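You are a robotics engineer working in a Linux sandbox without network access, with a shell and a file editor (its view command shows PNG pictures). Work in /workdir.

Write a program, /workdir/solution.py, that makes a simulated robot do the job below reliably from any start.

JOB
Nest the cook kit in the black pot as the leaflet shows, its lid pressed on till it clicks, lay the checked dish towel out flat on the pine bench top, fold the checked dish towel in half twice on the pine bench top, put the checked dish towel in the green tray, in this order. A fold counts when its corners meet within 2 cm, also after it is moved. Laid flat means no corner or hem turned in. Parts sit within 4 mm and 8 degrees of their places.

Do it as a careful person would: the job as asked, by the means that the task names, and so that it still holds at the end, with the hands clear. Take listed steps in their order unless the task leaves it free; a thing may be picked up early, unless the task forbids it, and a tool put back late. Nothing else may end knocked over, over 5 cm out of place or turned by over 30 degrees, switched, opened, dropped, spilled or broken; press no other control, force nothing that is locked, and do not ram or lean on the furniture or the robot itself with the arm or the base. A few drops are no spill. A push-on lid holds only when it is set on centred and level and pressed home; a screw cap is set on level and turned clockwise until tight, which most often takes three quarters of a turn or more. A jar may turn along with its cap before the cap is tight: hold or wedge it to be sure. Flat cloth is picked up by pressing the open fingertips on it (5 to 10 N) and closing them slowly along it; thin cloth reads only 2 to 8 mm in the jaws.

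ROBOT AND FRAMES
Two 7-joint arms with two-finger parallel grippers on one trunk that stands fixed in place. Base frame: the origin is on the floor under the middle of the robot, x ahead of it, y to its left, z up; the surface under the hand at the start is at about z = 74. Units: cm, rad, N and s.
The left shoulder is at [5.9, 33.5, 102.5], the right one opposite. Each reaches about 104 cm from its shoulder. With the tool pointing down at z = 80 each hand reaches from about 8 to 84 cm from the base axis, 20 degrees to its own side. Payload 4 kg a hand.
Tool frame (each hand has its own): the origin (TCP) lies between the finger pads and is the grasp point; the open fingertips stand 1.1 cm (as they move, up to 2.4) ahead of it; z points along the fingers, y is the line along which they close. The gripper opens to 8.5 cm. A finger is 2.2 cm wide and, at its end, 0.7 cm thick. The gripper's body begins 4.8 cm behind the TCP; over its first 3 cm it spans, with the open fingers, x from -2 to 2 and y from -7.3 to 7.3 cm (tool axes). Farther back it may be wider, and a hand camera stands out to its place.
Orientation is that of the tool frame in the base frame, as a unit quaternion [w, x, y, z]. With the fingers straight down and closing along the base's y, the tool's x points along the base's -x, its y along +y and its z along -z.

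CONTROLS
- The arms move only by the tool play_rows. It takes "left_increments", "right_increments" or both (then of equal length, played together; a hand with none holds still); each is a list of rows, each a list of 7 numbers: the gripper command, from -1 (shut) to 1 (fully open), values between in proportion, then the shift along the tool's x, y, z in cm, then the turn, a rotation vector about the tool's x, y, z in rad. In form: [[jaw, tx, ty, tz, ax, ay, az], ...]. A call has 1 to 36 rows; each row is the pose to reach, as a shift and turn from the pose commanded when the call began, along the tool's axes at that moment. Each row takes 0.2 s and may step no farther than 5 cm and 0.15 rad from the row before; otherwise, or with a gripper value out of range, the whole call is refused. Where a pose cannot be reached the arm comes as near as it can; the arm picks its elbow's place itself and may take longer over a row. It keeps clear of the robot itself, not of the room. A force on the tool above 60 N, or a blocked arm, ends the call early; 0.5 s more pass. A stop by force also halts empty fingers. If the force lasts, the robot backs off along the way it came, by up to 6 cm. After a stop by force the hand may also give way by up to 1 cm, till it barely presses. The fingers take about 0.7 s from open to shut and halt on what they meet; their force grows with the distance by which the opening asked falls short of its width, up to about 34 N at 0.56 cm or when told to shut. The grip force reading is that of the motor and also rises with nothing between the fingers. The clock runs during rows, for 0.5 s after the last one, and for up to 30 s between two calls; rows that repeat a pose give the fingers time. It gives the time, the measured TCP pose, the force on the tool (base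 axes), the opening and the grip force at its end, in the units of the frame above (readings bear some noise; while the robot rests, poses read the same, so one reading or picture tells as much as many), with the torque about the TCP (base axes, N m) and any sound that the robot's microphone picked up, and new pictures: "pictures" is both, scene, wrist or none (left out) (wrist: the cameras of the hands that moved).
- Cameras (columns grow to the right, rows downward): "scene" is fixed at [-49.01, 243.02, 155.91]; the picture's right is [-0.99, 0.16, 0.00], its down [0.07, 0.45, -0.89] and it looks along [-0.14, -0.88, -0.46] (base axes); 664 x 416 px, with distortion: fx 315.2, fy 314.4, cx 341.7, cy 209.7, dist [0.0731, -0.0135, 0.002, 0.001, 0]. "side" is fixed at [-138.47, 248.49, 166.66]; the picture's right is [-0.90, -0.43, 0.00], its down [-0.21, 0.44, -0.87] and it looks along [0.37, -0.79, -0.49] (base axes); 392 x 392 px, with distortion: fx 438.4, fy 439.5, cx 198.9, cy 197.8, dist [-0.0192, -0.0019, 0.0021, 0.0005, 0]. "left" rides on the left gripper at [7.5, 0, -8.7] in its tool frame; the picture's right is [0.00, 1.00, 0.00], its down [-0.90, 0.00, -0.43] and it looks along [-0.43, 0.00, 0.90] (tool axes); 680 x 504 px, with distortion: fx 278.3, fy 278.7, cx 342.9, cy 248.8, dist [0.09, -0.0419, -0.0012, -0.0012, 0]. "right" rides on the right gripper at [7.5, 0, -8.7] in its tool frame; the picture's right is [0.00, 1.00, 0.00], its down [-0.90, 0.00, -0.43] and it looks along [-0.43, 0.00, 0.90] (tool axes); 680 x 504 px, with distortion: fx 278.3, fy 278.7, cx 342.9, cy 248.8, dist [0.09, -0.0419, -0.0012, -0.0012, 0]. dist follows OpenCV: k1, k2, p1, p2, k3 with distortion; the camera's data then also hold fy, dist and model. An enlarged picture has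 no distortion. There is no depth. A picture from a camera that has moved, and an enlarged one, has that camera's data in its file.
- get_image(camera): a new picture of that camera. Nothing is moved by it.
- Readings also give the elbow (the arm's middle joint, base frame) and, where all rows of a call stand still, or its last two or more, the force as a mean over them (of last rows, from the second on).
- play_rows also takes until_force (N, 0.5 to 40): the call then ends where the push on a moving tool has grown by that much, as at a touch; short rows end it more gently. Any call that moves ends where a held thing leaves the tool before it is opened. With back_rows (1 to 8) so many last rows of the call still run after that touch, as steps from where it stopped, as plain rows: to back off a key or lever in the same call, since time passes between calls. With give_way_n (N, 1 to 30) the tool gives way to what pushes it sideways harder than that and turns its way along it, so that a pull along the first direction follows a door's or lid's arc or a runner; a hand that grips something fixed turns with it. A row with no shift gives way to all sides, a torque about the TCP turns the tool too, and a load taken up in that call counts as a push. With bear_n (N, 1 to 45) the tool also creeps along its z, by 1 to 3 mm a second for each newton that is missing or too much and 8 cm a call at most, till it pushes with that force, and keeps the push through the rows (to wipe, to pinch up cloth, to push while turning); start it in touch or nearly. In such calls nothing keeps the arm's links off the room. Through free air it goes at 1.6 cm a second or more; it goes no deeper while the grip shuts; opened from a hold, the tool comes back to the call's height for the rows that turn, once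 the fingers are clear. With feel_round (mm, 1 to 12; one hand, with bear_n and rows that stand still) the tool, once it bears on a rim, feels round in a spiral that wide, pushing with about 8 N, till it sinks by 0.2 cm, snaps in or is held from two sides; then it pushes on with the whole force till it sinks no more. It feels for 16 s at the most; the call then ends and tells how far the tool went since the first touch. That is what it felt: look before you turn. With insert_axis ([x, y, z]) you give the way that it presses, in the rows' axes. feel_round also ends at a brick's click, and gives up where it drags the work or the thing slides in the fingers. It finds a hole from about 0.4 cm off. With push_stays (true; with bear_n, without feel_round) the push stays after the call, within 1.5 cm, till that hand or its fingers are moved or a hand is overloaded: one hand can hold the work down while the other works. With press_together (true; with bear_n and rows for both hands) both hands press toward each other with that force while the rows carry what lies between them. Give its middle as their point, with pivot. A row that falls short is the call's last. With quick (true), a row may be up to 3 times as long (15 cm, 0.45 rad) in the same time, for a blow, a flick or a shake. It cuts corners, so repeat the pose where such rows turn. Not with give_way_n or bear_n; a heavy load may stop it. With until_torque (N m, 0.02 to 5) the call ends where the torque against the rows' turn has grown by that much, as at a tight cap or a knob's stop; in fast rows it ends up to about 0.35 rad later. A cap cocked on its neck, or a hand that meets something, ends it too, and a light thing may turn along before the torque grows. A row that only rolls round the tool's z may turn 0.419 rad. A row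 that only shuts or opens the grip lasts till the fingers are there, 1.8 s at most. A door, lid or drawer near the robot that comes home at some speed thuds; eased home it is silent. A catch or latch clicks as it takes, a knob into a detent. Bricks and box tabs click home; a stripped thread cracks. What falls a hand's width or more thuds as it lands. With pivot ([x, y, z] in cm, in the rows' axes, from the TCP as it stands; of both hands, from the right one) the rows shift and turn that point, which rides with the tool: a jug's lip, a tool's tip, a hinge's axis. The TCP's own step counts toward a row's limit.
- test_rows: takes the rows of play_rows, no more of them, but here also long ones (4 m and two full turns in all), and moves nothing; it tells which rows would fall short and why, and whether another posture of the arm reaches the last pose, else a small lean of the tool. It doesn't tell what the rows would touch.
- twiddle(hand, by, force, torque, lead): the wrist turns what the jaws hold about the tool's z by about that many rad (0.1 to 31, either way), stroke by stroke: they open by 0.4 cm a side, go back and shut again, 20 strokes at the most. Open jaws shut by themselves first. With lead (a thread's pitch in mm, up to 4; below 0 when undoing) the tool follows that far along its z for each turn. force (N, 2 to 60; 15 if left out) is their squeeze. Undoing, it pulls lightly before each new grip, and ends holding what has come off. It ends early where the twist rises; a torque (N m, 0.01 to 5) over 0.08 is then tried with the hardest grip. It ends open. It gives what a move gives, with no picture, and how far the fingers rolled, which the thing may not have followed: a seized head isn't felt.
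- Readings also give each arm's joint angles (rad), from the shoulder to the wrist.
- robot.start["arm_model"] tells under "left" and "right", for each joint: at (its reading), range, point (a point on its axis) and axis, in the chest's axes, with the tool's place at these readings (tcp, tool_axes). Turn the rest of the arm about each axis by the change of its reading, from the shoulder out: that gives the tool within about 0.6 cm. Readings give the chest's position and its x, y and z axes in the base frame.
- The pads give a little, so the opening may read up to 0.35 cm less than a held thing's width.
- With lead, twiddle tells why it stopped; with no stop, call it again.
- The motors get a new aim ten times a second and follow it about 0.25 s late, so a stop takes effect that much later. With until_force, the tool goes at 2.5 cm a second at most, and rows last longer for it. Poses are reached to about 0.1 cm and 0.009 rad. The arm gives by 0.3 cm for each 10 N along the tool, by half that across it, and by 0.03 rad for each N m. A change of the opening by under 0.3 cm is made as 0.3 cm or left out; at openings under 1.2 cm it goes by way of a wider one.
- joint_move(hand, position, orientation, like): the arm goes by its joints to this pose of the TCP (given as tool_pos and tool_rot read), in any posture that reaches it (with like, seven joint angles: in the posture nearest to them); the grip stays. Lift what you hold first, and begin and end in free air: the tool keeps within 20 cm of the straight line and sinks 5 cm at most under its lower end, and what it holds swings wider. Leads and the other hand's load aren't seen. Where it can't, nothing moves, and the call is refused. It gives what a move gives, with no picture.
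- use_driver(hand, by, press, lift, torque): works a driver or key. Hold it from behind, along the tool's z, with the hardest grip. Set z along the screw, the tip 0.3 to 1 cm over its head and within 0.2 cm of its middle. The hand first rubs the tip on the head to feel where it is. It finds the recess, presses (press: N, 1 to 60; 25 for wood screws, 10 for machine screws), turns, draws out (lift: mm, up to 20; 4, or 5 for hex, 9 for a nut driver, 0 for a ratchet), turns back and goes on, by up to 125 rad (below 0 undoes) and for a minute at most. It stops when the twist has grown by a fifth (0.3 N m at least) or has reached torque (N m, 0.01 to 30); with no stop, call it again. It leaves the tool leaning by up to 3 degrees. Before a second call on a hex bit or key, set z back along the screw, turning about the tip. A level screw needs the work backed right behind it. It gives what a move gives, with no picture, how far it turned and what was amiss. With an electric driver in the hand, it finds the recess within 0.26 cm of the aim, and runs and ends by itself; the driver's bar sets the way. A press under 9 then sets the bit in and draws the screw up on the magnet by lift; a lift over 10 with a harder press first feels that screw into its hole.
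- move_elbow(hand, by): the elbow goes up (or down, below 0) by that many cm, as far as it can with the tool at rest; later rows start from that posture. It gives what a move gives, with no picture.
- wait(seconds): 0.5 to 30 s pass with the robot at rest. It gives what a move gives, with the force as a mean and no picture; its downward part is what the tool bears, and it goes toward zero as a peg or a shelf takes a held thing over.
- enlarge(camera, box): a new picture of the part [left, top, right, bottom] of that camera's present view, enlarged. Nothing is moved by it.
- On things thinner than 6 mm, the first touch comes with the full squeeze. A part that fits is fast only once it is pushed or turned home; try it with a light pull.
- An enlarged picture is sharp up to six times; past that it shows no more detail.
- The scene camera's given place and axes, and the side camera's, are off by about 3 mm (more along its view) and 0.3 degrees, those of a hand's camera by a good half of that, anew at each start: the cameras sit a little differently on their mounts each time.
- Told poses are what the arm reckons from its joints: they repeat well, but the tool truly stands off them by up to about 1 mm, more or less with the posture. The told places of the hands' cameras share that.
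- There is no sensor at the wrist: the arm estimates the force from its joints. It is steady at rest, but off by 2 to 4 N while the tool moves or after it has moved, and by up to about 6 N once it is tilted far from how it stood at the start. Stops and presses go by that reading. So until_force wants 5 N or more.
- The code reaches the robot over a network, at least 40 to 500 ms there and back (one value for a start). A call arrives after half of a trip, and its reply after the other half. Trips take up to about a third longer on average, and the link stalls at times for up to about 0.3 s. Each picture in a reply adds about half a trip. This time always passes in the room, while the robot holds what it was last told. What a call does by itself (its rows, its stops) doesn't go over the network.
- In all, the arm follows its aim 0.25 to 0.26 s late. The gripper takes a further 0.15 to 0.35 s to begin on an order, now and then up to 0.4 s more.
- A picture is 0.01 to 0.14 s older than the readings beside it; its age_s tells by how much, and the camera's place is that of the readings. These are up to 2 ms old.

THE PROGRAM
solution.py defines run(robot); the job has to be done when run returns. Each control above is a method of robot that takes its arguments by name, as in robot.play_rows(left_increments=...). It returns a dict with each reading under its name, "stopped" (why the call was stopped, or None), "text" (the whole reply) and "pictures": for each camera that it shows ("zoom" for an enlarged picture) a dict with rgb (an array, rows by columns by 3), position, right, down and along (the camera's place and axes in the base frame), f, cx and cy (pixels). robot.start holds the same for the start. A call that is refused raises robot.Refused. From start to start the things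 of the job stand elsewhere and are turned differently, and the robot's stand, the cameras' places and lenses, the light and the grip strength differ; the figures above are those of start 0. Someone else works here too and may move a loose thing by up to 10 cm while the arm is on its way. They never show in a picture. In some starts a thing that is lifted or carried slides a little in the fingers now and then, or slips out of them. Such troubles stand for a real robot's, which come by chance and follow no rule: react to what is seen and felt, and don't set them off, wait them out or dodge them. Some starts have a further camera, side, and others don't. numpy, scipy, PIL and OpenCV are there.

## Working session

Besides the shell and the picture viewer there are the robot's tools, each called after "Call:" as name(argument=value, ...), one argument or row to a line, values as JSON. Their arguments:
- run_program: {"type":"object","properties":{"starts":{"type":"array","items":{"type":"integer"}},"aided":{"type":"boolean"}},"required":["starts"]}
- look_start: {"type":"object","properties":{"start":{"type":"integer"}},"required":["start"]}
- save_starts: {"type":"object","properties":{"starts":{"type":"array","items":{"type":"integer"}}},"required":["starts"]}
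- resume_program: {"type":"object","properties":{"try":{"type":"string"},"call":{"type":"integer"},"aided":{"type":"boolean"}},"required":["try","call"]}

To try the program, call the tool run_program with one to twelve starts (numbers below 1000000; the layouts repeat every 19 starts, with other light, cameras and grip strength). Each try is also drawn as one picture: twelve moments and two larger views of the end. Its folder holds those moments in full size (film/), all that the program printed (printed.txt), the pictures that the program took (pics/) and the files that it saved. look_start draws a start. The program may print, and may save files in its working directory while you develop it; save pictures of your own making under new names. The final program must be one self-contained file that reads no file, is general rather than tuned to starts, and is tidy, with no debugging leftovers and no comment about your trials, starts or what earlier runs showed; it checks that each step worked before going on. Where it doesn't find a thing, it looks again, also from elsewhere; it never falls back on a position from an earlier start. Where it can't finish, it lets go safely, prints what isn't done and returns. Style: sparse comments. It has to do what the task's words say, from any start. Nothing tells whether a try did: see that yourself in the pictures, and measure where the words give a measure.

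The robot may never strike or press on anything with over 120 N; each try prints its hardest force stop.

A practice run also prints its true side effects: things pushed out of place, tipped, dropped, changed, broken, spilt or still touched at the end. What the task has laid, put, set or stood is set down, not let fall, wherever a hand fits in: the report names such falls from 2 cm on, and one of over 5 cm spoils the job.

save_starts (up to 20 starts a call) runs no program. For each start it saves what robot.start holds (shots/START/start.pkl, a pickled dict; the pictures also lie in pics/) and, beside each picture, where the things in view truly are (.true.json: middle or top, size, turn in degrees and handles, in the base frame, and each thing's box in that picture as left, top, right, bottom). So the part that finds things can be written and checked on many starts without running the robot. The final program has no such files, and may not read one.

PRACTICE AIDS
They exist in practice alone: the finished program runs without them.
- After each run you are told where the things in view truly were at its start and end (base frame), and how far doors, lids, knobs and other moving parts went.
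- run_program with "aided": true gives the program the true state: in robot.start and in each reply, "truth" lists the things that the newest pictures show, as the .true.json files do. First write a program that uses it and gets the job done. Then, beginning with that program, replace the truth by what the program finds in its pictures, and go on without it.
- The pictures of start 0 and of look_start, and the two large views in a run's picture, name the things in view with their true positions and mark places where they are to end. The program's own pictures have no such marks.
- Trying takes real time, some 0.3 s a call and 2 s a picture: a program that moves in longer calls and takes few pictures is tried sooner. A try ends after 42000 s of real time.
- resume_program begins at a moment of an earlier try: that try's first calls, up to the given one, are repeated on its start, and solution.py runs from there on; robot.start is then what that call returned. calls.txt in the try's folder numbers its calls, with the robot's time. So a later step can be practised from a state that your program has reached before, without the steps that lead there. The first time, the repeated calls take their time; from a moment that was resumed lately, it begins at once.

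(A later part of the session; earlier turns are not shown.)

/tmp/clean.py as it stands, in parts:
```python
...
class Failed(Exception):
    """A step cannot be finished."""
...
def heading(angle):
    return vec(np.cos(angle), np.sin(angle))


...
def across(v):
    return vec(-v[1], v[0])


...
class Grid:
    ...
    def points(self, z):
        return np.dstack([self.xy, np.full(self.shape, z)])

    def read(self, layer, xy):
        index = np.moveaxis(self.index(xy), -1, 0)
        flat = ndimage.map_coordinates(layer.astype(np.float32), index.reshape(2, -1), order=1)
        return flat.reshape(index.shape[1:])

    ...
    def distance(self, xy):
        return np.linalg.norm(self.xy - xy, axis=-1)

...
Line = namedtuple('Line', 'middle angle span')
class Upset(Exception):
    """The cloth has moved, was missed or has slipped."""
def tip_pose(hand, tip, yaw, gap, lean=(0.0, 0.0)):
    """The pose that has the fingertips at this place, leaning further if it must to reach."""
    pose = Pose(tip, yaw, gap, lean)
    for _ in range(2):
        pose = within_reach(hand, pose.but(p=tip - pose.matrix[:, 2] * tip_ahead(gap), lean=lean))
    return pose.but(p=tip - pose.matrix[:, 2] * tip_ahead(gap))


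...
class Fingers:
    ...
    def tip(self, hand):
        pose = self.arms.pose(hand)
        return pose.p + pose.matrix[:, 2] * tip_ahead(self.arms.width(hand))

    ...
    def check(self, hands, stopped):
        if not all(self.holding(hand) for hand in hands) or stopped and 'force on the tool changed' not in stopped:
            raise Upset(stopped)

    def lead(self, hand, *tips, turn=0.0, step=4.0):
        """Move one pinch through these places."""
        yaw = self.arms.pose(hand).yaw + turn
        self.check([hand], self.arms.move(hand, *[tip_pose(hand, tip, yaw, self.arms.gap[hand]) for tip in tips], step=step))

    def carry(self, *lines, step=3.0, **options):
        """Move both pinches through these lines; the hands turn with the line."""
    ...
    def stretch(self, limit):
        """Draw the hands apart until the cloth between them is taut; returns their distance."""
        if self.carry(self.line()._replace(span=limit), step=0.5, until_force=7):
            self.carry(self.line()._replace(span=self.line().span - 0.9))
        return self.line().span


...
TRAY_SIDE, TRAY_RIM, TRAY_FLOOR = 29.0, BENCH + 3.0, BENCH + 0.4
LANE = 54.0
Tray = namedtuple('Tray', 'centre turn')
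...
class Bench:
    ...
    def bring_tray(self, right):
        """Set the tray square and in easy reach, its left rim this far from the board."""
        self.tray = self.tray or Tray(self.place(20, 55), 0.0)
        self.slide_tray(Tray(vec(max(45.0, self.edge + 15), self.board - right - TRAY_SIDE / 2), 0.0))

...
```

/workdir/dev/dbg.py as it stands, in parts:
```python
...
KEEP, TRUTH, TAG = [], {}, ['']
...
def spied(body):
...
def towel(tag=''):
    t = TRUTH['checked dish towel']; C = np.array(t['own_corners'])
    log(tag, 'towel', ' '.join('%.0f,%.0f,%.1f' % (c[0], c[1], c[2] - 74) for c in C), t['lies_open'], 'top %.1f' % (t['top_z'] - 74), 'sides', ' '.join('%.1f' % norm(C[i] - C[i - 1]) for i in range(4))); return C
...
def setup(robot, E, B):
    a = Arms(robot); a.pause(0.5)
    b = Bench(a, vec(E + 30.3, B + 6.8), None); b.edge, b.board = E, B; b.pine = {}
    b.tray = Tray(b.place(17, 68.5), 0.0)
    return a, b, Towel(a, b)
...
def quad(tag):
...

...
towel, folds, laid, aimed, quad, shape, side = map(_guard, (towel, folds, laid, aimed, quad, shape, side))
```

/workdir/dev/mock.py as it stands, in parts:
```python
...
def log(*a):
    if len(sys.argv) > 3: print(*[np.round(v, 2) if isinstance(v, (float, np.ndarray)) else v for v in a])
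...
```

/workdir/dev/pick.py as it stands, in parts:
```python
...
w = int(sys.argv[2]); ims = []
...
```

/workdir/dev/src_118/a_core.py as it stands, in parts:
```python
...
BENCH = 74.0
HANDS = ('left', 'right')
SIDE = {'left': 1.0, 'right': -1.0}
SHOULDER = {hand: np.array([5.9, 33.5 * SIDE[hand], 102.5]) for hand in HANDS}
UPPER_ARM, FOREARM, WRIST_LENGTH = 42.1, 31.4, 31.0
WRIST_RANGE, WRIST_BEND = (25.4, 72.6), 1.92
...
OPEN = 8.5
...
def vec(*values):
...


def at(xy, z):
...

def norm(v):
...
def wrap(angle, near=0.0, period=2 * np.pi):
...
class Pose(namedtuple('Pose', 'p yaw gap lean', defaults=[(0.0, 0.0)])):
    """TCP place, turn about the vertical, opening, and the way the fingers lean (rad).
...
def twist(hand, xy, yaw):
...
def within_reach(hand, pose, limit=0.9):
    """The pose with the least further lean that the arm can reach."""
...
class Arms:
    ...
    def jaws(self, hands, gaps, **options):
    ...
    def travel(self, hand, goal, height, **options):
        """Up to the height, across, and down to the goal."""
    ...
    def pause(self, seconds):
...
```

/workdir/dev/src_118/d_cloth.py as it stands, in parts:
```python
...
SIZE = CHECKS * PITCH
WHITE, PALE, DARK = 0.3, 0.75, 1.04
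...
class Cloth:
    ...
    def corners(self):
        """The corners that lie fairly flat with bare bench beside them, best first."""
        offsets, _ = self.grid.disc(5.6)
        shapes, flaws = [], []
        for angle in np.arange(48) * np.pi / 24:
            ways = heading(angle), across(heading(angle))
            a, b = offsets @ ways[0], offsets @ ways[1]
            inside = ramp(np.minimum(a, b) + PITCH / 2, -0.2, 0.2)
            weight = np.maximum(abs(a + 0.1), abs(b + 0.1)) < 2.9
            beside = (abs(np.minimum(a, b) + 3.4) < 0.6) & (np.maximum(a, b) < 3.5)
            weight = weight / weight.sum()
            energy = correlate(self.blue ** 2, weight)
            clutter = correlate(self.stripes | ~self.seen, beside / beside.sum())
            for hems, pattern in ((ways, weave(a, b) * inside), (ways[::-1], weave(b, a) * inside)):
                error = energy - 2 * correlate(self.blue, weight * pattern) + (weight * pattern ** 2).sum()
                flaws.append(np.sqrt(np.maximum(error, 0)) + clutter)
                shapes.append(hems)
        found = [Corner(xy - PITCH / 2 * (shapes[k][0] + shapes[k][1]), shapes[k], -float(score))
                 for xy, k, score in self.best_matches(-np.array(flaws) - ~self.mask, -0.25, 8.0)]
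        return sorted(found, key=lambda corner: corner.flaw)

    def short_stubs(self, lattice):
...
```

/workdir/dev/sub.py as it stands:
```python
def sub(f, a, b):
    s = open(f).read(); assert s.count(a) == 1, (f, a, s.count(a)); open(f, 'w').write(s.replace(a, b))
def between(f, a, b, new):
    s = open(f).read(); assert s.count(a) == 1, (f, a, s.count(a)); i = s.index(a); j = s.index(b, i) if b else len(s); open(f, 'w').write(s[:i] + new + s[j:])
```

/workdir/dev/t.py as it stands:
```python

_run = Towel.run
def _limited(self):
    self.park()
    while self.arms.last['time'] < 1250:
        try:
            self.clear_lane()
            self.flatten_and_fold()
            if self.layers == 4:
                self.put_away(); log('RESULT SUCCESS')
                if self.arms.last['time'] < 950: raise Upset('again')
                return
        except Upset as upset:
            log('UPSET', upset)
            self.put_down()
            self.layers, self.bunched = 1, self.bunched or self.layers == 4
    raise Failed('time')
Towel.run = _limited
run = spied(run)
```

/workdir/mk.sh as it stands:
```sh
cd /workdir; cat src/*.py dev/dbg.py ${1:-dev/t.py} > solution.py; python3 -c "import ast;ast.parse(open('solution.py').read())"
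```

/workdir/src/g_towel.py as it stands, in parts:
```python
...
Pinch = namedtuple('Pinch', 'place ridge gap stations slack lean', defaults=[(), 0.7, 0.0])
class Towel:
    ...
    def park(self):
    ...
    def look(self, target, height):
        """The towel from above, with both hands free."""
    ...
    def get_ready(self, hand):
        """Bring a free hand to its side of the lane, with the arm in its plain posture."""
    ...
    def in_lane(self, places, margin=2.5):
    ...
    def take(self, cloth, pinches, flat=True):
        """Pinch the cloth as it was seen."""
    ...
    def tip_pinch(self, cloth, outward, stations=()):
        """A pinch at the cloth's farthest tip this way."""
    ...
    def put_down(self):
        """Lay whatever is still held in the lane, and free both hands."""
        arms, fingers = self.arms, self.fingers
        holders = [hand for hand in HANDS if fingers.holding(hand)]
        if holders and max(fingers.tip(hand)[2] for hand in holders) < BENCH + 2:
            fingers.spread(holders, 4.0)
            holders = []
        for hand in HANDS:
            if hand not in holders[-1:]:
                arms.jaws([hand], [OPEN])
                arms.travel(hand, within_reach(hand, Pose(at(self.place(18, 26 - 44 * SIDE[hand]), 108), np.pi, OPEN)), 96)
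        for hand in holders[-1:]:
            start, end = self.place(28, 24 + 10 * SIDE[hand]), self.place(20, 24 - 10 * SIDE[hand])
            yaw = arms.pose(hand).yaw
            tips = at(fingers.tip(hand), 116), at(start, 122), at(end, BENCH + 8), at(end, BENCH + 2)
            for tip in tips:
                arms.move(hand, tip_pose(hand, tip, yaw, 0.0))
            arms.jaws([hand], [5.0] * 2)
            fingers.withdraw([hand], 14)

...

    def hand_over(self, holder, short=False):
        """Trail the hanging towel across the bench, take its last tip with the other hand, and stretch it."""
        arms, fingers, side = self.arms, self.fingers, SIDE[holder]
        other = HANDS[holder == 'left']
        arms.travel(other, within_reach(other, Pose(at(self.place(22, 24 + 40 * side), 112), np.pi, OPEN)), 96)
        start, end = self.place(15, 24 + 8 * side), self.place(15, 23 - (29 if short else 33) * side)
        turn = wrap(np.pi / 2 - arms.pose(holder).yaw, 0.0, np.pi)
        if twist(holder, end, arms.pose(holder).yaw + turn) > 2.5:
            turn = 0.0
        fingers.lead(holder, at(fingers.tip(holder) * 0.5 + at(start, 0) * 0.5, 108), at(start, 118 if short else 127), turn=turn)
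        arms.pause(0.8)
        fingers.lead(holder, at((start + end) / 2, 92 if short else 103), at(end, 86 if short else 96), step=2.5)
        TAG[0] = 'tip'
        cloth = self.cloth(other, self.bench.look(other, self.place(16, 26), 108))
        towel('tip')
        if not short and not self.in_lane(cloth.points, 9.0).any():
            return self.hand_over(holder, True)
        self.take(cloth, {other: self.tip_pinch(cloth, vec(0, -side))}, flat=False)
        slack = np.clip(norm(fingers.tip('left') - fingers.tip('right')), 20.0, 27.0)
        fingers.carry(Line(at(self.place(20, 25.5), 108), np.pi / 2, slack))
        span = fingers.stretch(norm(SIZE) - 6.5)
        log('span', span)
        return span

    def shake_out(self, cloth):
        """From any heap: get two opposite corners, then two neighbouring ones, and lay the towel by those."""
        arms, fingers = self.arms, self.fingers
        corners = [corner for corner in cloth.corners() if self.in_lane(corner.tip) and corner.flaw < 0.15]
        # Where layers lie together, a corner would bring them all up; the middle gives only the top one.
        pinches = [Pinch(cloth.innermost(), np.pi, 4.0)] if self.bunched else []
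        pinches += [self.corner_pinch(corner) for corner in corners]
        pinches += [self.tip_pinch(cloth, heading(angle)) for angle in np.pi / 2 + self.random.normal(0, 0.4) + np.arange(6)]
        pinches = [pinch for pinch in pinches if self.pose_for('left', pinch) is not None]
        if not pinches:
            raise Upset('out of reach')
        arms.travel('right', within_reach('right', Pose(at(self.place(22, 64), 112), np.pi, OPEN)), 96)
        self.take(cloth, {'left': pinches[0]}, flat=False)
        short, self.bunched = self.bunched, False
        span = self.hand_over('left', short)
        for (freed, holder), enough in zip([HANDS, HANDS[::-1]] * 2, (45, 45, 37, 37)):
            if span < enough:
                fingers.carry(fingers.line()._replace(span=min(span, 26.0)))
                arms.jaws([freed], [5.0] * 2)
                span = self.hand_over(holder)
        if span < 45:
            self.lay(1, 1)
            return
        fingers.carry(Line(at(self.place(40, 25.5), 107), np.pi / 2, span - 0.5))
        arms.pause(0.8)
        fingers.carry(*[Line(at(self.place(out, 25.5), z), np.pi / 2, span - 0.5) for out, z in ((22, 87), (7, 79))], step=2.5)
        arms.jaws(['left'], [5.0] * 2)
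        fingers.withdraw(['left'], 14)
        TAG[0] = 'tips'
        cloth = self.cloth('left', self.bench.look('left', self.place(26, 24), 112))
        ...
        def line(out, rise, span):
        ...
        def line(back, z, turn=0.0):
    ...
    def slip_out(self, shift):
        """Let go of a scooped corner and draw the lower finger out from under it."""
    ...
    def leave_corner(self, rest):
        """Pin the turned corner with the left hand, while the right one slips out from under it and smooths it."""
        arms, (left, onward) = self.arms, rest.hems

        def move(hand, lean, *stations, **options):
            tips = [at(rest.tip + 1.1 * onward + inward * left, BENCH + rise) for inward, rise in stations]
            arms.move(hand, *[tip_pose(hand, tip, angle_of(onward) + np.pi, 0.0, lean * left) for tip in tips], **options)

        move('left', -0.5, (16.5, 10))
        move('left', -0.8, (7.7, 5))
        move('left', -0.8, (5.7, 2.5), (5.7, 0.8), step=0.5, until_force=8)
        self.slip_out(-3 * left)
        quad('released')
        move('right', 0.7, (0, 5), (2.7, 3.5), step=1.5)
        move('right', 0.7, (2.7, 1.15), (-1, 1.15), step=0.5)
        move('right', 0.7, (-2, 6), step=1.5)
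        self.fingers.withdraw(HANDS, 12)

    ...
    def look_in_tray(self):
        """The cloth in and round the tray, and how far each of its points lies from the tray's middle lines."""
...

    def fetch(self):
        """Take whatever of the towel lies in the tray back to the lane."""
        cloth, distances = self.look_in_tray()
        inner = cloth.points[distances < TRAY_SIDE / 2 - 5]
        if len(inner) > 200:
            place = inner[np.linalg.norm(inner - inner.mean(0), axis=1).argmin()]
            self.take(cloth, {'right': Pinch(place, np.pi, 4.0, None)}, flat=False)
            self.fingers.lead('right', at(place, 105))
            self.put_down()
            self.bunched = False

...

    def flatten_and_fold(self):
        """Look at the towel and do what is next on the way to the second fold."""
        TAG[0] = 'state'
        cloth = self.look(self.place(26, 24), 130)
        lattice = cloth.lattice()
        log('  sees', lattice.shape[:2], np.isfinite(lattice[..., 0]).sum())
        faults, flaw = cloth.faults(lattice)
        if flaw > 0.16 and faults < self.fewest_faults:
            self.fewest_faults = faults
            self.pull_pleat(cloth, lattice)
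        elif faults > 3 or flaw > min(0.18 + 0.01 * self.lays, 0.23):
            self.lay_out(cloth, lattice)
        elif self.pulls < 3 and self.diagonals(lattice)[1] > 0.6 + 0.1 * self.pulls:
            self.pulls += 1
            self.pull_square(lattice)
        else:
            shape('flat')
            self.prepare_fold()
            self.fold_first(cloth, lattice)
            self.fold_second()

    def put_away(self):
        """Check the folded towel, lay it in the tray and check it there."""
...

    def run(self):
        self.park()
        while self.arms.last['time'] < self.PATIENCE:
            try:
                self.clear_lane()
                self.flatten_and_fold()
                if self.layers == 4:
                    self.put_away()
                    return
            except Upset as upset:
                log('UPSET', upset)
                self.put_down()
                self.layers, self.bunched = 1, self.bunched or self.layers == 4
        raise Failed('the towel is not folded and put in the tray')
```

View /workdir/v/o.png

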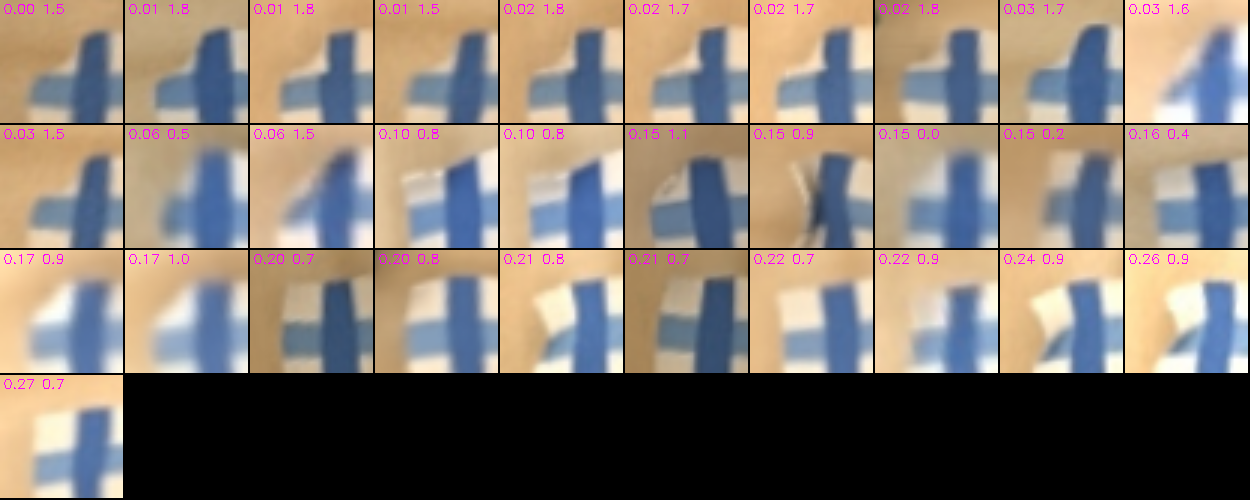

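```bash
cd /workdir && cp -r src dev/src_119 && cat > /tmp/e.py <<'EOF'
import sys; sys.path.insert(0,'dev')
from sub import sub, between
f='src/d_cloth.py'
sub(f, '''        return sorted(found, key=lambda corner: corner.flaw)
''', '''        found = [corner._replace(flaw=corner.flaw + 0.14 * self.dog_eared(corner)) for corner in found]
        return sorted(found, key=lambda corner: corner.flaw)

    def dog_eared(self, corner):
        """Whether the white tip of a corner is turned in."""
        spots = corner.tip + np.moveaxis(np.mgrid[3:10, 3:10], 0, -1) * 0.1 @ corner.hems
        return np.minimum(self.grid.read(self.blue, spots), WHITE).mean() < 0.38 * WHITE
''')
f='src/g_towel.py'
between(f, "    def hand_over(self", "    def shake_out(", '''    def step_aside(self, hand):
        pose = Pose(at(self.place(22, 24 - 40 * SIDE[hand]), 112), np.pi, OPEN)
        self.arms.travel(hand, within_reach(hand, pose), 96)

    def trail(self, holder, short):
        """Trail the hanging towel across the lane; returns what the other hand sees of it there."""
        arms, fingers, side = self.arms, self.fingers, SIDE[holder]
        other = OTHER[holder]
        self.step_aside(other)
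        start, end = self.place(15, 24 + 8 * side), self.place(15, 23 - (20 if short else 33) * side)
        turn = wrap(np.pi / 2 - arms.pose(holder).yaw, 0.0, np.pi)
        if twist(holder, end, arms.pose(holder).yaw + turn) > 2.5:
            turn = 0.0
        fingers.lead(holder, at(fingers.tip(holder) * 0.5 + at(start, 0) * 0.5, 108), at(start, 118 if short else 127), turn=turn)
        arms.pause(0.8)
        fingers.lead(holder, at((start + end) / 2, 90 if short else 103), at(end, 80 if short else 96), step=2.5)
        TAG[0] = 'tip'
        cloth = self.cloth(other, self.bench.look(other, self.place(16, 23 + 7 * side if short else 26), 108))
        towel('tip')
        return cloth

    def hand_over(self, holder, short=False):
        """Take the towel's last tip with the other hand and stretch it; returns the hands' distance.

        If the towel hangs too short for two hands, the first one lets go of it, and the distance is zero.
        """
        arms, fingers, outward = self.arms, self.fingers, vec(0, -SIDE[holder])
        cloth = self.trail(holder, short)
        roomy = ((cloth.points - fingers.tip(holder)[:2]) @ outward > 25).any()
        if not roomy and not short:
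            return self.hand_over(holder, True)
        if not roomy:
            fingers.lead(holder, at(fingers.tip(holder), BENCH + 2))
            arms.jaws([holder], [5.0] * 2)
            self.step_aside(holder)
        self.take(cloth, {OTHER[holder]: self.tip_pinch(cloth, outward)}, flat=False)
        if not roomy:
            log('span', 0)
            return 0.0
        slack = np.clip(norm(fingers.tip('left') - fingers.tip('right')), 20.0, 27.0)
        fingers.carry(Line(at(self.place(20, 25.5), 108), np.pi / 2, slack))
        span = fingers.stretch(norm(SIZE) - 6.5)
        log('span', span)
        return span

''')
between(f, "        arms.travel('right', within_reach('right', Pose(at(self.place(22, 64), 112)", "        if span < 45:\n", '''        self.step_aside('right')
        self.take(cloth, {'left': pinches[0]}, flat=False)
        short, self.bunched = self.bunched, False
        span = self.hand_over('left', short)
        for holder, enough in zip(HANDS[::-1] * 2, (45, 45, 37, 37)):
            if span >= enough:
                break
            if span:
                fingers.carry(fingers.line()._replace(span=min(span, 26.0)))
                arms.jaws([OTHER[holder]], [5.0] * 2)
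            span = self.hand_over(holder)
        if not span:
            raise Upset('tangled')
''')
sub(f, "(5.7, 2.5), (5.7, 0.8), step=0.5, until_force=8)", "(5.7, 2.5), (5.7, 0.55), step=0.4, until_force=7)")
between(f, "    def fetch(self):", "    def flatten_and_fold", '''    def fetch(self, hand, cloth, points):
        """Take the towel by the middle of these of its points, if there are enough, and lay it in the lane."""
        if len(points) > 200:
            place = points[np.linalg.norm(points - points.mean(0), axis=1).argmin()]
            self.take(cloth, {hand: Pinch(place, np.pi, 4.0, None)}, flat=False)
            self.fingers.lead(hand, at(place, 105))
            self.put_down()
            self.bunched = False

    def search(self):
        """Look for the towel on the kit board, and have the tray looked at next."""
        self.lane_clear = False
        self.step_aside('right')
        board = self.place(20, -12)
        cloth = self.cloth('left', self.bench.look('left', board, 116), board, 19)
        self.fetch('left', cloth, cloth.points[np.linalg.norm(cloth.points - self.bench.pot, axis=1) > 11])

    # ------------------------------------------------------------ the whole job

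    def clear_lane(self):
        if not self.lane_clear:
            if self.bench.tray:
                cloth, distances = self.look_in_tray()
                self.fetch('right', cloth, cloth.points[distances < TRAY_SIDE / 2 - 5])
            self.bench.bring_tray(LANE)
            self.lane_clear = True

''')
sub(f, '''        if flaw > 0.16 and faults < self.fewest_faults:''', '''        if self.in_lane(cloth.points).sum() < 1000:
            self.search()
        elif flaw > 0.16 and faults < self.fewest_faults:''')
sub(f, '''                arms.travel(hand, within_reach(hand, Pose(at(self.place(18, 26 - 44 * SIDE[hand]), 108), np.pi, OPEN)), 96)
''', '''                self.step_aside(hand)
''')
sub('src/a_core.py', "SIDE = {'left': 1.0, 'right': -1.0}\n", "SIDE = {'left': 1.0, 'right': -1.0}\nOTHER = {'left': 'right', 'right': 'left'}\n")
EOF
python3 /tmp/e.py; sed -n '/def put_down/,/def step_aside/p' src/g_towel.py; cat dev/mock.py | head -70; grep -h "UPSET" runs/119*/log.txt | grep -v "not in view" | cut -d']' -f2 | sort | uniq -c; grep -h -B6 "UPSET None" runs/119_start170/log.txt | cut -c1-200;  grep -h -B8 "UPSET missed" runs/119_start167/log.txt | cut -c1-200
```

```text
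    def put_down(self):
        """Lay whatever is still held in the lane, and free both hands."""
        arms, fingers = self.arms, self.fingers
        holders = [hand for hand in HANDS if fingers.holding(hand)]
        if holders and max(fingers.tip(hand)[2] for hand in holders) < BENCH + 2:
            fingers.spread(holders, 4.0)
            holders = []
        for hand in HANDS:
            if hand not in holders[-1:]:
                arms.jaws([hand], [OPEN])
                self.step_aside(hand)
        for hand in holders[-1:]:
            start, end = self.place(28, 24 + 10 * SIDE[hand]), self.place(20, 24 - 10 * SIDE[hand])
            yaw = arms.pose(hand).yaw
            tips = at(fingers.tip(hand), 116), at(start, 122), at(end, BENCH + 8), at(end, BENCH + 2)
            for tip in tips:
                arms.move(hand, tip_pose(hand, tip, yaw, 0.0))
            arms.jaws([hand], [5.0] * 2)
            fingers.withdraw([hand], 14)

    # ------------------------------------------------------------ laying it flat

    def step_aside(self, hand):
"""Kinematic stand-in for the robot: mock.py E B"""
import sys, glob, pickle
exec(''.join(open(f).read() for f in sorted(glob.glob('/workdir/src/*.py'))))
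E, B = float(sys.argv[1]), float(sys.argv[2]); TAG = ['']; TRUTH = {}
def log(*a):
    if len(sys.argv) > 3: print(*[np.round(v, 2) if isinstance(v, (float, np.ndarray)) else v for v in a])
quad = shape = closeups = towel = folds = laid = aimed = lambda *a: None
pick = lambda n, o: o[-1]
W = dict(origin=vec(E + 6, B - 45), angle=0.1, size=vec(SIZE[0], 30), tray=Tray(vec(E + 20, B - 57), 0.2), swap=False)
def render(p, M):
    ax = np.array([M @ vec(0, 1, 0), M @ unit(vec(-0.9, 0, -0.43)), M @ unit(vec(-0.43, 0, 0.9))]); o = p + M @ vec(7.5, 0, -8.7)
    v, u = np.mgrid[:504, :680]; d = np.dstack([(u - 340) / 278, (v - 250) / 278, np.ones(u.shape)]) @ ax
    P = lambda z: (o + d * ((z - o[2]) / np.minimum(d[..., 2:], -1e-3)))[..., :2]
    q = P(74); im = np.zeros((504, 680, 3)) + (70, 60, 50); im[q[..., 0] > E] = (215, 175, 125)
    im[(q[..., 1] > B) & (q[..., 0] > E + 4) & (q[..., 0] < E + 37)] = (130, 100, 80)
    t = W['tray']; r = P(77) - t.centre; im[(abs(r @ heading(t.turn)) < 14.5) & (abs(r @ across(heading(t.turn))) < 14.5)] = (75, 120, 55)
    r = P(74.3) - W['origin']; a, b = r @ heading(W['angle']), r @ across(heading(W['angle']))
    m = (a > 0) & (b > 0) & (a < W['size'][0]) & (b < W['size'][1]); im[m] = (215, 200, 185)
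    if W['swap']: a, b = b, a
    im[m & (abs(a % PITCH - PITCH / 2) < 0.58)] = (110, 135, 165); im[m & (abs(b % PITCH - PITCH / 2) < 0.58)] = (55, 85, 140)
    return dict(rgb=cv2.GaussianBlur(im, (0, 0), 0.8), position=o, right=ax[0], down=ax[1], along=ax[2], f=278., cx=340., cy=250.)
class Robot:
    def __init__(s):
        s.p = {h: vec(50, 20 * SIDE[h], 101) for h in HANDS}; s.M = {h: DOWN for h in HANDS}; s.g = {h: 8.5 for h in HANDS}; s.t = 0; s.start = s.reply(); s.worst = {}
    def reply(s, **k):
        r = dict(stopped=None, text='', **k)
        for h in HANDS:
            x, y, z, w = Rotation.from_matrix(s.M[h]).as_quat()
            r.update({h + '_tool_pos': s.p[h].copy(), h + '_tool_rot': [w, x, y, z], h + '_finger_gap': max(s.g[h], 0.3), h + '_grip_force': 30, h + '_force': [0, 0, 0]})
        return r
    def play_rows(s, **k):
        rows = {h: np.array(k[h + '_increments']) for h in HANDS if h + '_increments' in k}; p0, M0 = dict(s.p), dict(s.M)
        n = len(next(iter(rows.values()))); assert 1 <= n <= 36; s.t += 0.2 * n + 0.7
        for i in range(n):
            for h, r in rows.items():
                p, M = p0[h] + M0[h] @ r[i, 1:4], M0[h] @ Rotation.from_rotvec(r[i, 4:]).as_matrix()
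                assert norm(p - s.p[h]) <= 5 and Rotation.from_matrix(s.M[h].T @ M).magnitude() <= 0.15, (TAG, norm(p - s.p[h]), Rotation.from_matrix(s.M[h].T @ M).magnitude())
                s.p[h], s.M[h], s.g[h] = p, M, (r[i, 0] + 1) * 4.25
                d = norm(p - M[:, 2] * 31 - SHOULDER[h]); tw = twist(h, p, np.arctan2(-M[0, 1], M[1, 1]))
                w = s.worst.setdefault((TAG[0], h[0]), [99, 0, 0, 0, 99]); w[:4] = min(w[0], d), max(w[1], d), max(w[2], tw), max(w[3], np.arccos(min(1, -M[2, 2])))
            w[4] = min(w[4], *[norm(s.p['left'] - s.M['left'][:, 2] * a - s.p['right'] + s.M['right'][:, 2] * a) for a in (8, 20, 31)])
        return s.reply()
    def get_image(s, camera): return s.reply(pictures={camera: render(s.p[camera], s.M[camera])})
    def enlarge(s, camera, box): return s.reply(pictures={"zoom": render(s.p[camera], s.M[camera])})
    def wait(s, seconds): return s.reply()
def after(cls, name, f):
    g = getattr(cls, name)
    def h(self, *a, **k): r = g(self, *a, **k); f(self, *a); return r
    setattr(cls, name, h)
after(Towel, 'lay', lambda s, *a: W.update(origin=vec(E + 3, B - 49), angle=0.0, size=SIZE, swap=False))
def drawn(s, y, depth, edge, end):
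    first = TAG[0] == 'fold1'; size = vec(SIZE[1] / 2, SIZE[0]) if first else SIZE / 2
    W.update(origin=vec(end[0] + 1 - size[0], y - size[1] / 2), size=size, swap=first)
after(Towel, 'draw_on', drawn)
after(Towel, 'stow', lambda s, *a: W.update(origin=W['tray'].centre - SIZE / 4))
g0 = Bench.rim_grip
def rg(tray, gap):
    if gap == 0: W['tray'] = tray
    return g0(tray, gap)
Bench.rim_grip = staticmethod(rg)
if __name__ == '__main__':
    r = Robot(); a = Arms(r); b = Bench(a, vec(E + 30.3, B + 6.8))
    try:
        b.survey(); Towel(a, b).run(); print('done', r.t)
    finally:
        for k, w in r.worst.items(): print(k, 'dist %.1f..%.1f twist %.2f lean %.2f apart %.1f' % tuple(w))
      1  UPSET None
      4  UPSET again
      3  UPSET missed
      2  UPSET not in the tray
      5  UPSET not quartered
      2  UPSET out of reach
[206 421s p42]   faults 9 3 [0.1, 0.15, 0.49, 0.15]
[208 429s p43]   shift [-0.25, 0.04] 0.94
[209 429s p44]   shift [-0.17, 0.08] 0.95
[214 444s p44]   pinched l 0.17/39 r 0.12/39
[222 465s p44]   pinched r 0.29/4
[223 468s p44]   pinched r 0.24/26
[225 474s p44] UPSET None
[423 981s p74]    !! left hand out of reach, approached as far as the arm can: row 4 (row 4: joint 6, 7 at its end (1 is at the shoulder); short by 1.2 cm and 0.0 rad)
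[424 983s p74]    !! left hand out of reach, approached as far as the arm can: row 1 (row 1: joint 6, 7 at its end (1 is at the shoulder); short by 3.1 cm and 0.07 rad)
[425 984s p74]    !! left hand out of reach, approached as far as the arm can: row 2 (row 2: joint 6, 7 at its end (1 is at the shoulder); short by 0.5 cm and 0.017 rad)
[428 991s p74]   pinched l 0.00/27
[431 998s p74]    !! left hand out of reach, approached as far as the arm can: row 3 (row 3: joint 6, 7 at its end (1 is at the shoulder); short by 1.2 cm and 0.0 rad)
[432 1000s p74]    !! left hand out of reach, approached as far as the arm can: row 1 (row 1: joint 6, 7 at its end (1 is at the shoulder); short by 3.0 cm and 0.07 rad)
[433 1001s p74]    !! left hand out of reach, approached as far as the arm can: row 2 (row 2: joint 7 at its end (1 is at the shoulder); short by 0.4 cm and 0.017 rad)
[436 1010s p74]   pinched l 0.00/31
[439 1017s p74] UPSET missed
```

```bash
cd /workdir && cat > /tmp/e.py <<'EOF'
import sys; sys.path.insert(0,'dev')
from sub import sub, between
f='src/g_towel.py'
sub(f, '''        self.lane_clear = False
        self.step_aside('right')
''', '''        self.lane_clear, self.searches = False, self.searches + 1
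        if self.searches > 4:
            raise Failed('the towel is not found, so it is not folded and put in the tray')
        self.step_aside('right')
''')
sub(f, '''        self.lane_clear = False
        self.lays,''', '''        self.lane_clear, self.searches = False, 0
        self.lays,''')
between(f, "    def run(self):", None, '''    def start_over(self):
        self.put_down()
        for hand in HANDS:
            self.get_ready(hand)
        self.layers, self.bunched = 1, self.bunched or self.layers == 4

    def run(self):
        self.park()
        while self.arms.last['time'] < self.PATIENCE:
            try:
                self.clear_lane()
                self.flatten_and_fold()
                if self.layers == 4:
                    self.put_away()
                    return
            except Upset as upset:
                log('UPSET', upset)
                self.start_over()
        raise Failed('the towel is not folded and put in the tray')
''')
sub('dev/t.py', '''            self.put_down()
            self.layers, self.bunched = 1, self.bunched or self.layers == 4
''', '''            self.start_over()
''')
EOF
python3 /tmp/e.py; python3 dev/pick.py 4 340 119_161:stack 119_162:stack 119_164:stack 119_167:stack 119_170:stack 119_171:stack 119_163:stack
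```

```text
(no output)
```

View /workdir/v/o.png

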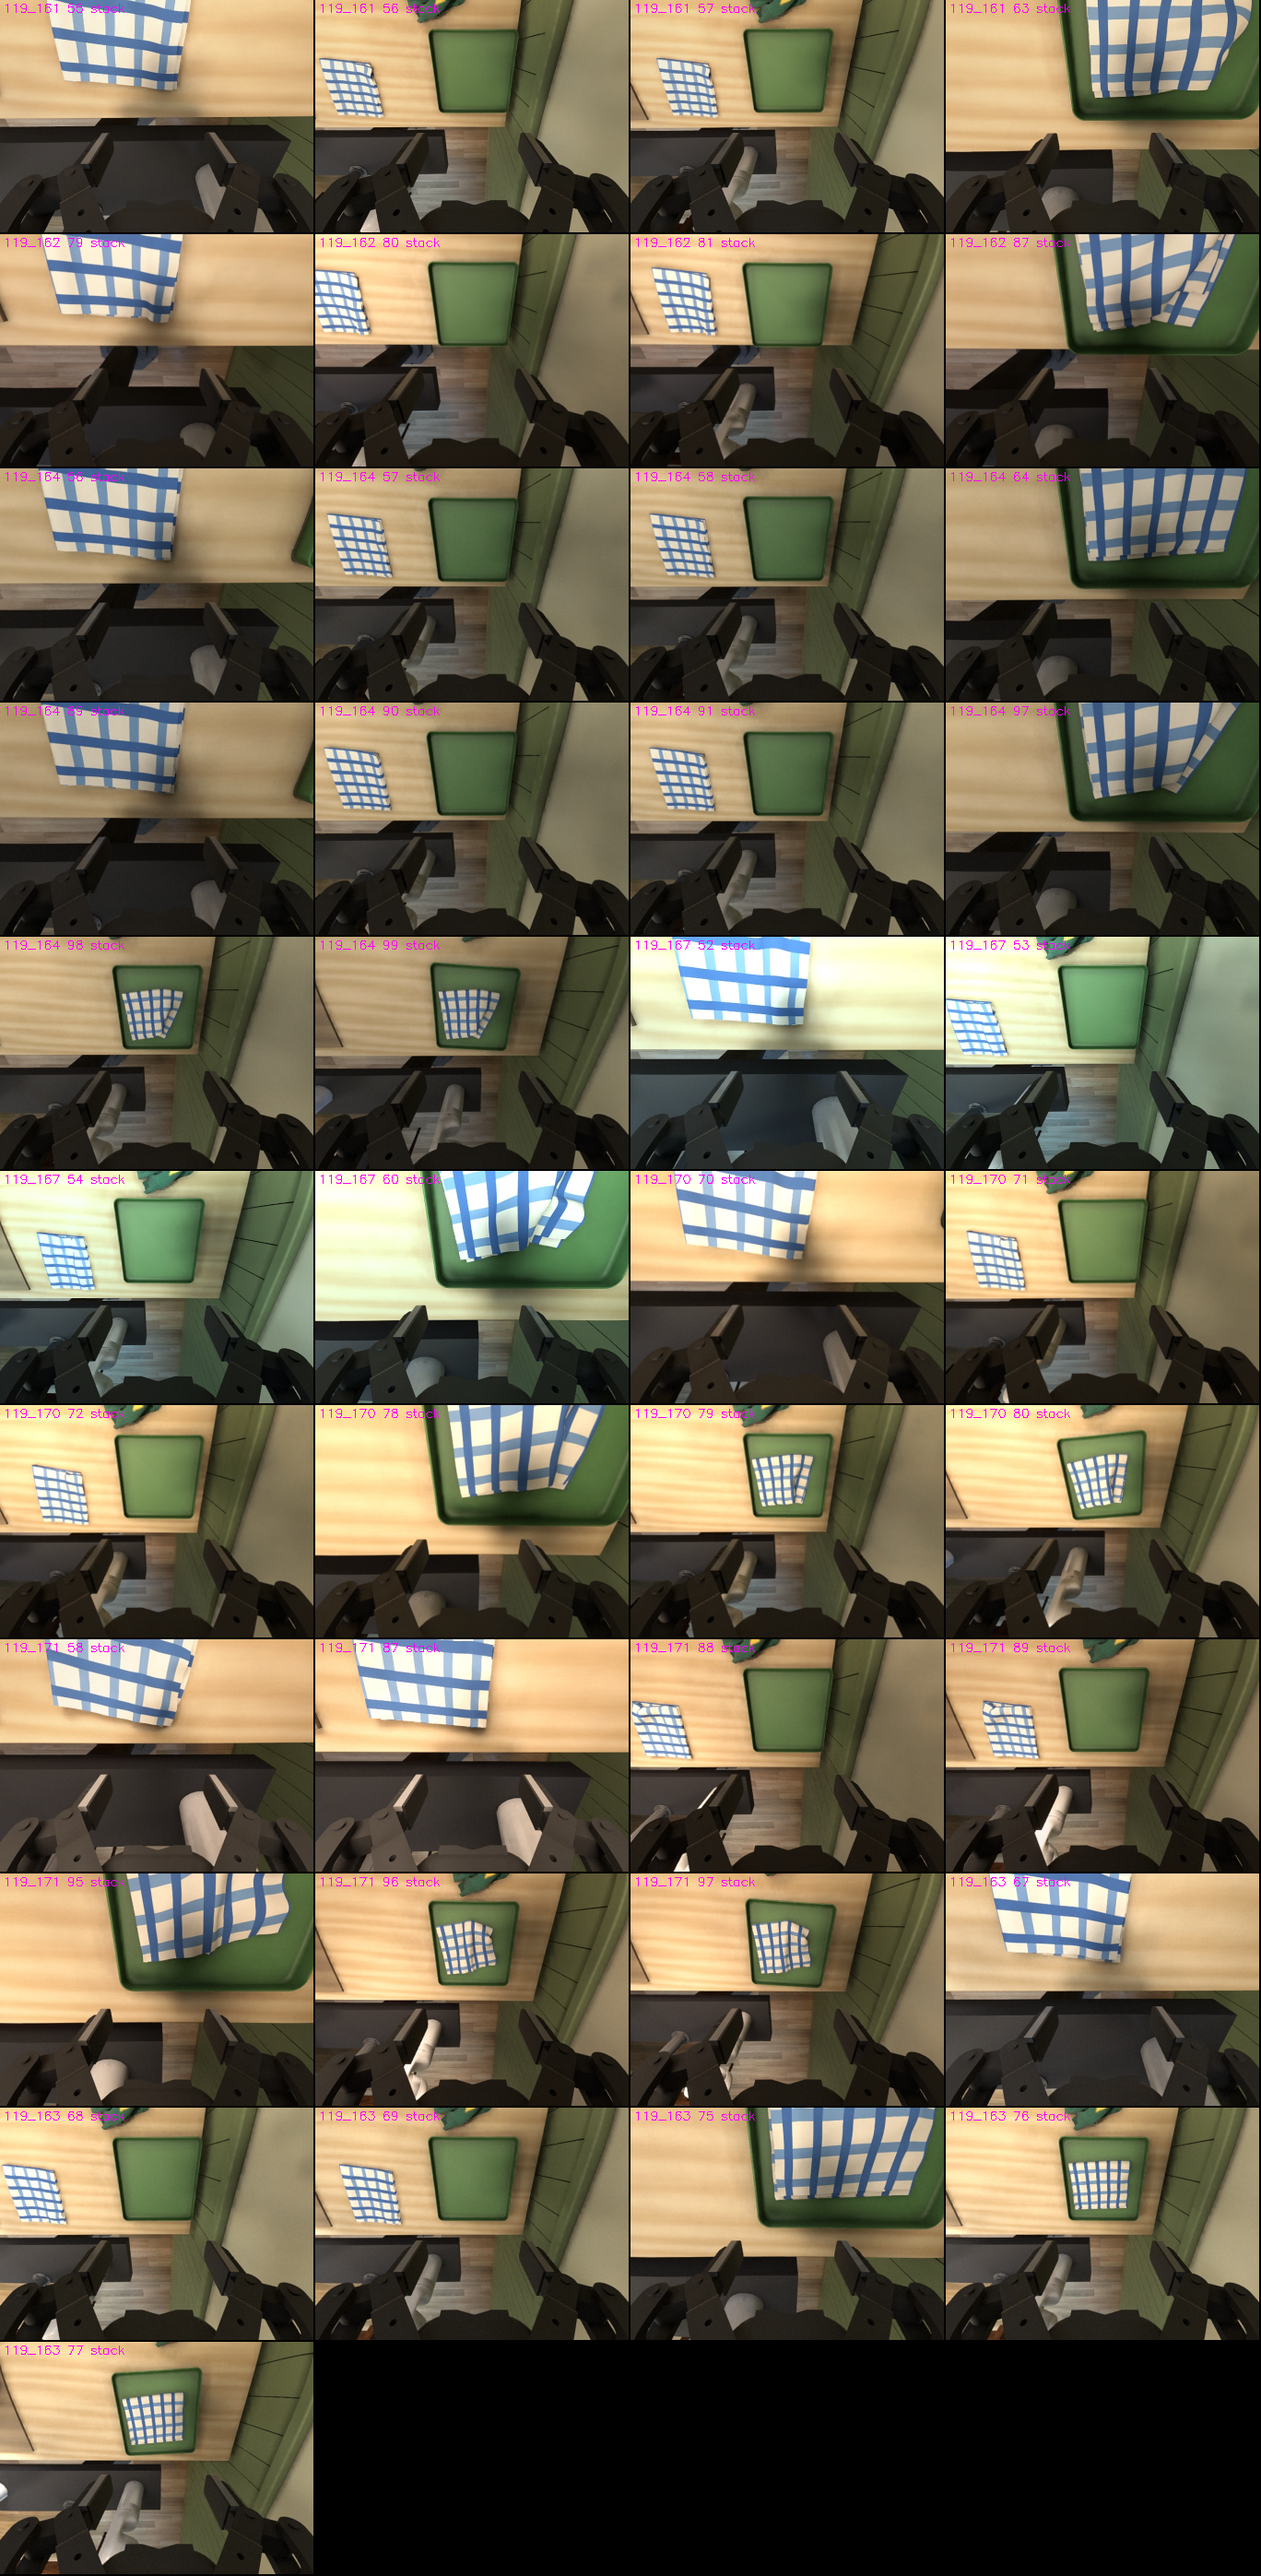

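```bash
cd /workdir && grep -E "gripped|\] bench|mounts|  tray|stowed max" runs/119_start167/log.txt | cut -c1-200 | head -14; cat > dev/t_u4.py <<'EOF'
EDGE, BRD = 21.75, 2.0
SW, LEAN = 0.3, -0.2
def body(robot):
    arms, b, t = setup(robot, EDGE, BRD); fingers = t.fingers
    arms.gap['right'] = 0.0
    b.pine['left'] = None; t.layers, t.loose, t.lane_clear = 4, vec(-1, 1), True
    tray = b.tray = Tray(TRAY, 0.0)
    way, tip = heading(0.75 * np.pi), fingers.tip('right')[:2]
    def pose(place, rise, lean, yaw=1.25 * np.pi + SW):
        return tip_pose('right', at(place, TRAY_FLOOR + rise), yaw, 0.0, lean)
    face = heading(0.75 * np.pi + SW)
    hanging = 0.62 * across(face) + LEAN * face
    quad('gripped')
    lifting = (pose(tip - 2 * way, 9, vec(-0.2, -0.75), np.pi + 0.4), pose(tip - 8 * way, 19, hanging),
               pose(tip - 12 * way, 32, hanging), pose(tray.centre - 21 * way, 32, hanging))
    fingers.check(['right'], arms.move('right', *lifting, step=2.5))
    arms.pause(0.8)
    arms.move('left', within_reach('left', Pose(vec(36, -8, 96), np.pi / 2, OPEN, vec(0.25, -1.25))))
    TAG[0] = 'hang'; arms.look('left')
    stations = ((-21, 28.5, hanging), (-9, 25, hanging), (-1.5, 17.5, hanging), (6, 10, hanging - 0.15 * way),
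                (11.5, 4.0, (-0.1, -0.75), np.pi + 0.35), (12.5, 2.2, (0.07, -0.75), np.pi + 0.1))
    for ahead, *rest in stations:
        fingers.check(['right'], arms.move('right', pose(tray.centre + ahead * way, *rest), step=1.5)); arms.look('left')
    quad('laid')
    t.slip_out(vec(0, 2.2, 1.2)); quad('released')
    b.look('right', tray.centre, 106)
run = spied(body)
EOF
```

```text
[129 242s p33] bench 21.50 1.83 1.11 0.28 pot says [22.06, 2.28]
[132 249s p34]   tray [42.03, -48.17] [28.86, 28.86] true [42.0, -48.1, 74.4] -80.00
[140 268s p35]   tray [45.0, -67.3] [28.8, 29.4] true [44.8, -66.9, 74.4] -90.00
[214 474s p46] mounts [0.17, -0.21, -0.04] [-0.07, -0.03, -0.0]
[265 608s p53]   tray [44.8, -67.2] [28.8, 29.2] true [44.8, -66.9, 74.4] -90.00
[273 624s p54]   tray [45.0, -53.6] [28.8, 28.8] true [45.0, -53.6, 74.4] -90.00
[293 668s p56] RESULT gripped max 1.5 [[0.1, 0.3, 0.2], [0.4, 0.0, -0.2], [-0.1, -0.6, -0.7], [-0.4, 0.3, 0.5]] at [19.5, -11.2, 2.7] top 3.2
[307 701s p58]   tray [45.0, -53.6] [28.8, 28.8] true [45.0, -53.6, 74.4] -90.00
[309 701s p59] RESULT stowed max 1.5 [[0.6, 0.2, 0.3], [-0.0, 0.1, -0.3], [-0.5, -0.6, -0.3], [0.1, 0.4, 0.3]] at [34.8, -43.4, 0.8] top 4.5
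[319 721s p61]   tray [45.0, -53.6] [28.8, 28.8] true [45.0, -53.6, 74.4] -90.00
[321 721s p62] RESULT stowed max 1.5 [[0.6, 0.2, 0.3], [-0.0, 0.1, -0.3], [-0.5, -0.6, -0.3], [0.1, 0.4, 0.3]] at [34.8, -43.4, 0.8] top 4.5
[343 772s p64]   tray [45.0, -53.6] [28.8, 28.8] true [45.0, -53.6, 74.4] -90.00
[351 791s p65]   tray [45.2, -67.0] [28.8, 29.2] true [45.1, -66.7, 74.4] -90.00
[535 1280s p84]   tray [45.2, -66.9] [28.8, 29.4] true [45.1, -66.7, 74.4] -90.00
```

```bash
cd /workdir && sed -i 's/EDGE, BRD = 21.75, 2.0/EDGE, BRD, TRAY = 21.5, 1.83, vec(45.0, -53.6)/; s/vec(36, -8, 96), np.pi \/ 2, OPEN, vec(0.25, -1.25)/vec(56, -10, 90), np.pi \/ 2, OPEN, vec(0.0, -1.3)/' dev/t_u4.py && sh mk.sh dev/t_u4.py
```

```text
(no output)
```

Call:
resume_program(
  try="119_start167",
  call=293,
  aided=true,
)

```text
start 167: the program ran to its end; ended at 715 s after 26 calls; force stops 0; side effects: camp tray was pushed out of place; picture: runs/120_start167/film.png
truly, at the start (base frame, cm): windscreen ring middle [53.2, 27.7, 77.7], turned -176.0 degrees; brass dish middle [26.8, 24.1, 75.9], turned 73.0 degrees; purple can stove middle [40.4, 24.3, 77.2], turned -15.0 degrees; orange flame cover middle [41.3, 7.5, 76.7], turned -90.0 degrees; white fuel measure middle [44.4, 15.7, 75.7], turned 4.0 degrees; billy lid middle [31.3, 10.0, 76.3], turned -90.0 degrees; checked dish towel middle [48.1, -12.0, 76.3], its own corners [[48.1, -25.3, 74.4], [43.9, -14.8, 74.1], [57.1, -3.4, 74.1], [52.9, -18.9, 74.2]], 19% lying open; pine bench top top [61.5, -20.5, 74.0], turned 90.0 degrees; camp tray top [42.0, -48.1, 74.4], turned -80.0 degrees; cook kit board middle [42.5, 16.0, 75.0], turned -90.0 degrees; black billy pot middle [52.3, 8.8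, 78.8], turned -90.0 degrees
truly, at the end (base frame, cm): windscreen ring middle [52.3, 9.1, 78.0], turned -177.0 degrees; brass dish middle [52.2, 9.2, 76.2], turned 73.0 degrees; purple can stove middle [52.4, 9.1, 77.7], turned -55.0 degrees; orange flame cover middle [52.5, 9.1, 79.7], turned -90.0 degrees; billy lid middle [52.3, 9.1, 83.4], turned -90.0 degrees; checked dish towel middle [44.3, -51.7, 75.2], its own corners [[36.0, -42.3, 75.1], [35.5, -42.2, 74.6], [34.9, -42.6, 74.5], [35.2, -42.3, 75.0]], 23% lying open; pine bench top top [61.5, -20.5, 74.0], turned 90.0 degrees; camp tray top [45.0, -53.6, 74.4], turned -90.0 degrees; green tray middle [45.0, -53.6, 75.5], turned -90.0 degrees; black billy pot middle [52.3, 9.1, 78.8], turned -89.0 degrees; cook kit board middle [42.5, 16.0, 75.0], turned -90.0 degrees; green camp t-shirt middle [71.1, -56.0, 77.5], its own corners (two of the hem, then the upper outer ends) [[79.2, -56.4, 74.2], [71.6, -58.3, 74.1], [69.5, -46.1, 74.1], [77.2, -63.3, 74.3]], the middle of its top edge [62.0, -50.7, 74.2], 17% lying open; cook kit leaflet middle [90.2, -28.8, 87.3], turned -93.0 degrees
truly, parts that move: brown kit box right side turns from 90 (shut) to 0 (open) degrees: 0 at the start, 0 to 0 on the way, 0 at the end
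```

```bash
cd /workdir; R=$(ls runs | tail -1); cat runs/$R/log.txt | cut -c1-220; python3 dev/pick.py 3 450 $R:0,1,2,3,4,5,7
```

```text
[2 670s p0] RESULT gripped max 1.5 [[0.1, 0.3, 0.2], [0.4, 0.0, -0.2], [-0.1, -0.6, -0.7], [-0.4, 0.3, 0.5]] at [19.5, -11.2, 2.7] top 3.2
[20 704s p7] RESULT laid max 1.5 [[0.3, 0.2, 0.3], [0.5, 0.0, -0.1], [-0.3, -0.5, -0.7], [-0.4, 0.3, 0.6]] at [35.8, -43.3, 4.1] top 4.7
[24 710s p7] RESULT released max 1.3 [[0.6, 0.0, 0.3], [0.1, 0.1, -0.2], [-0.5, -0.3, -0.3], [-0.2, 0.0, 0.2]] at [35.4, -42.3, 0.8] top 3.5
```

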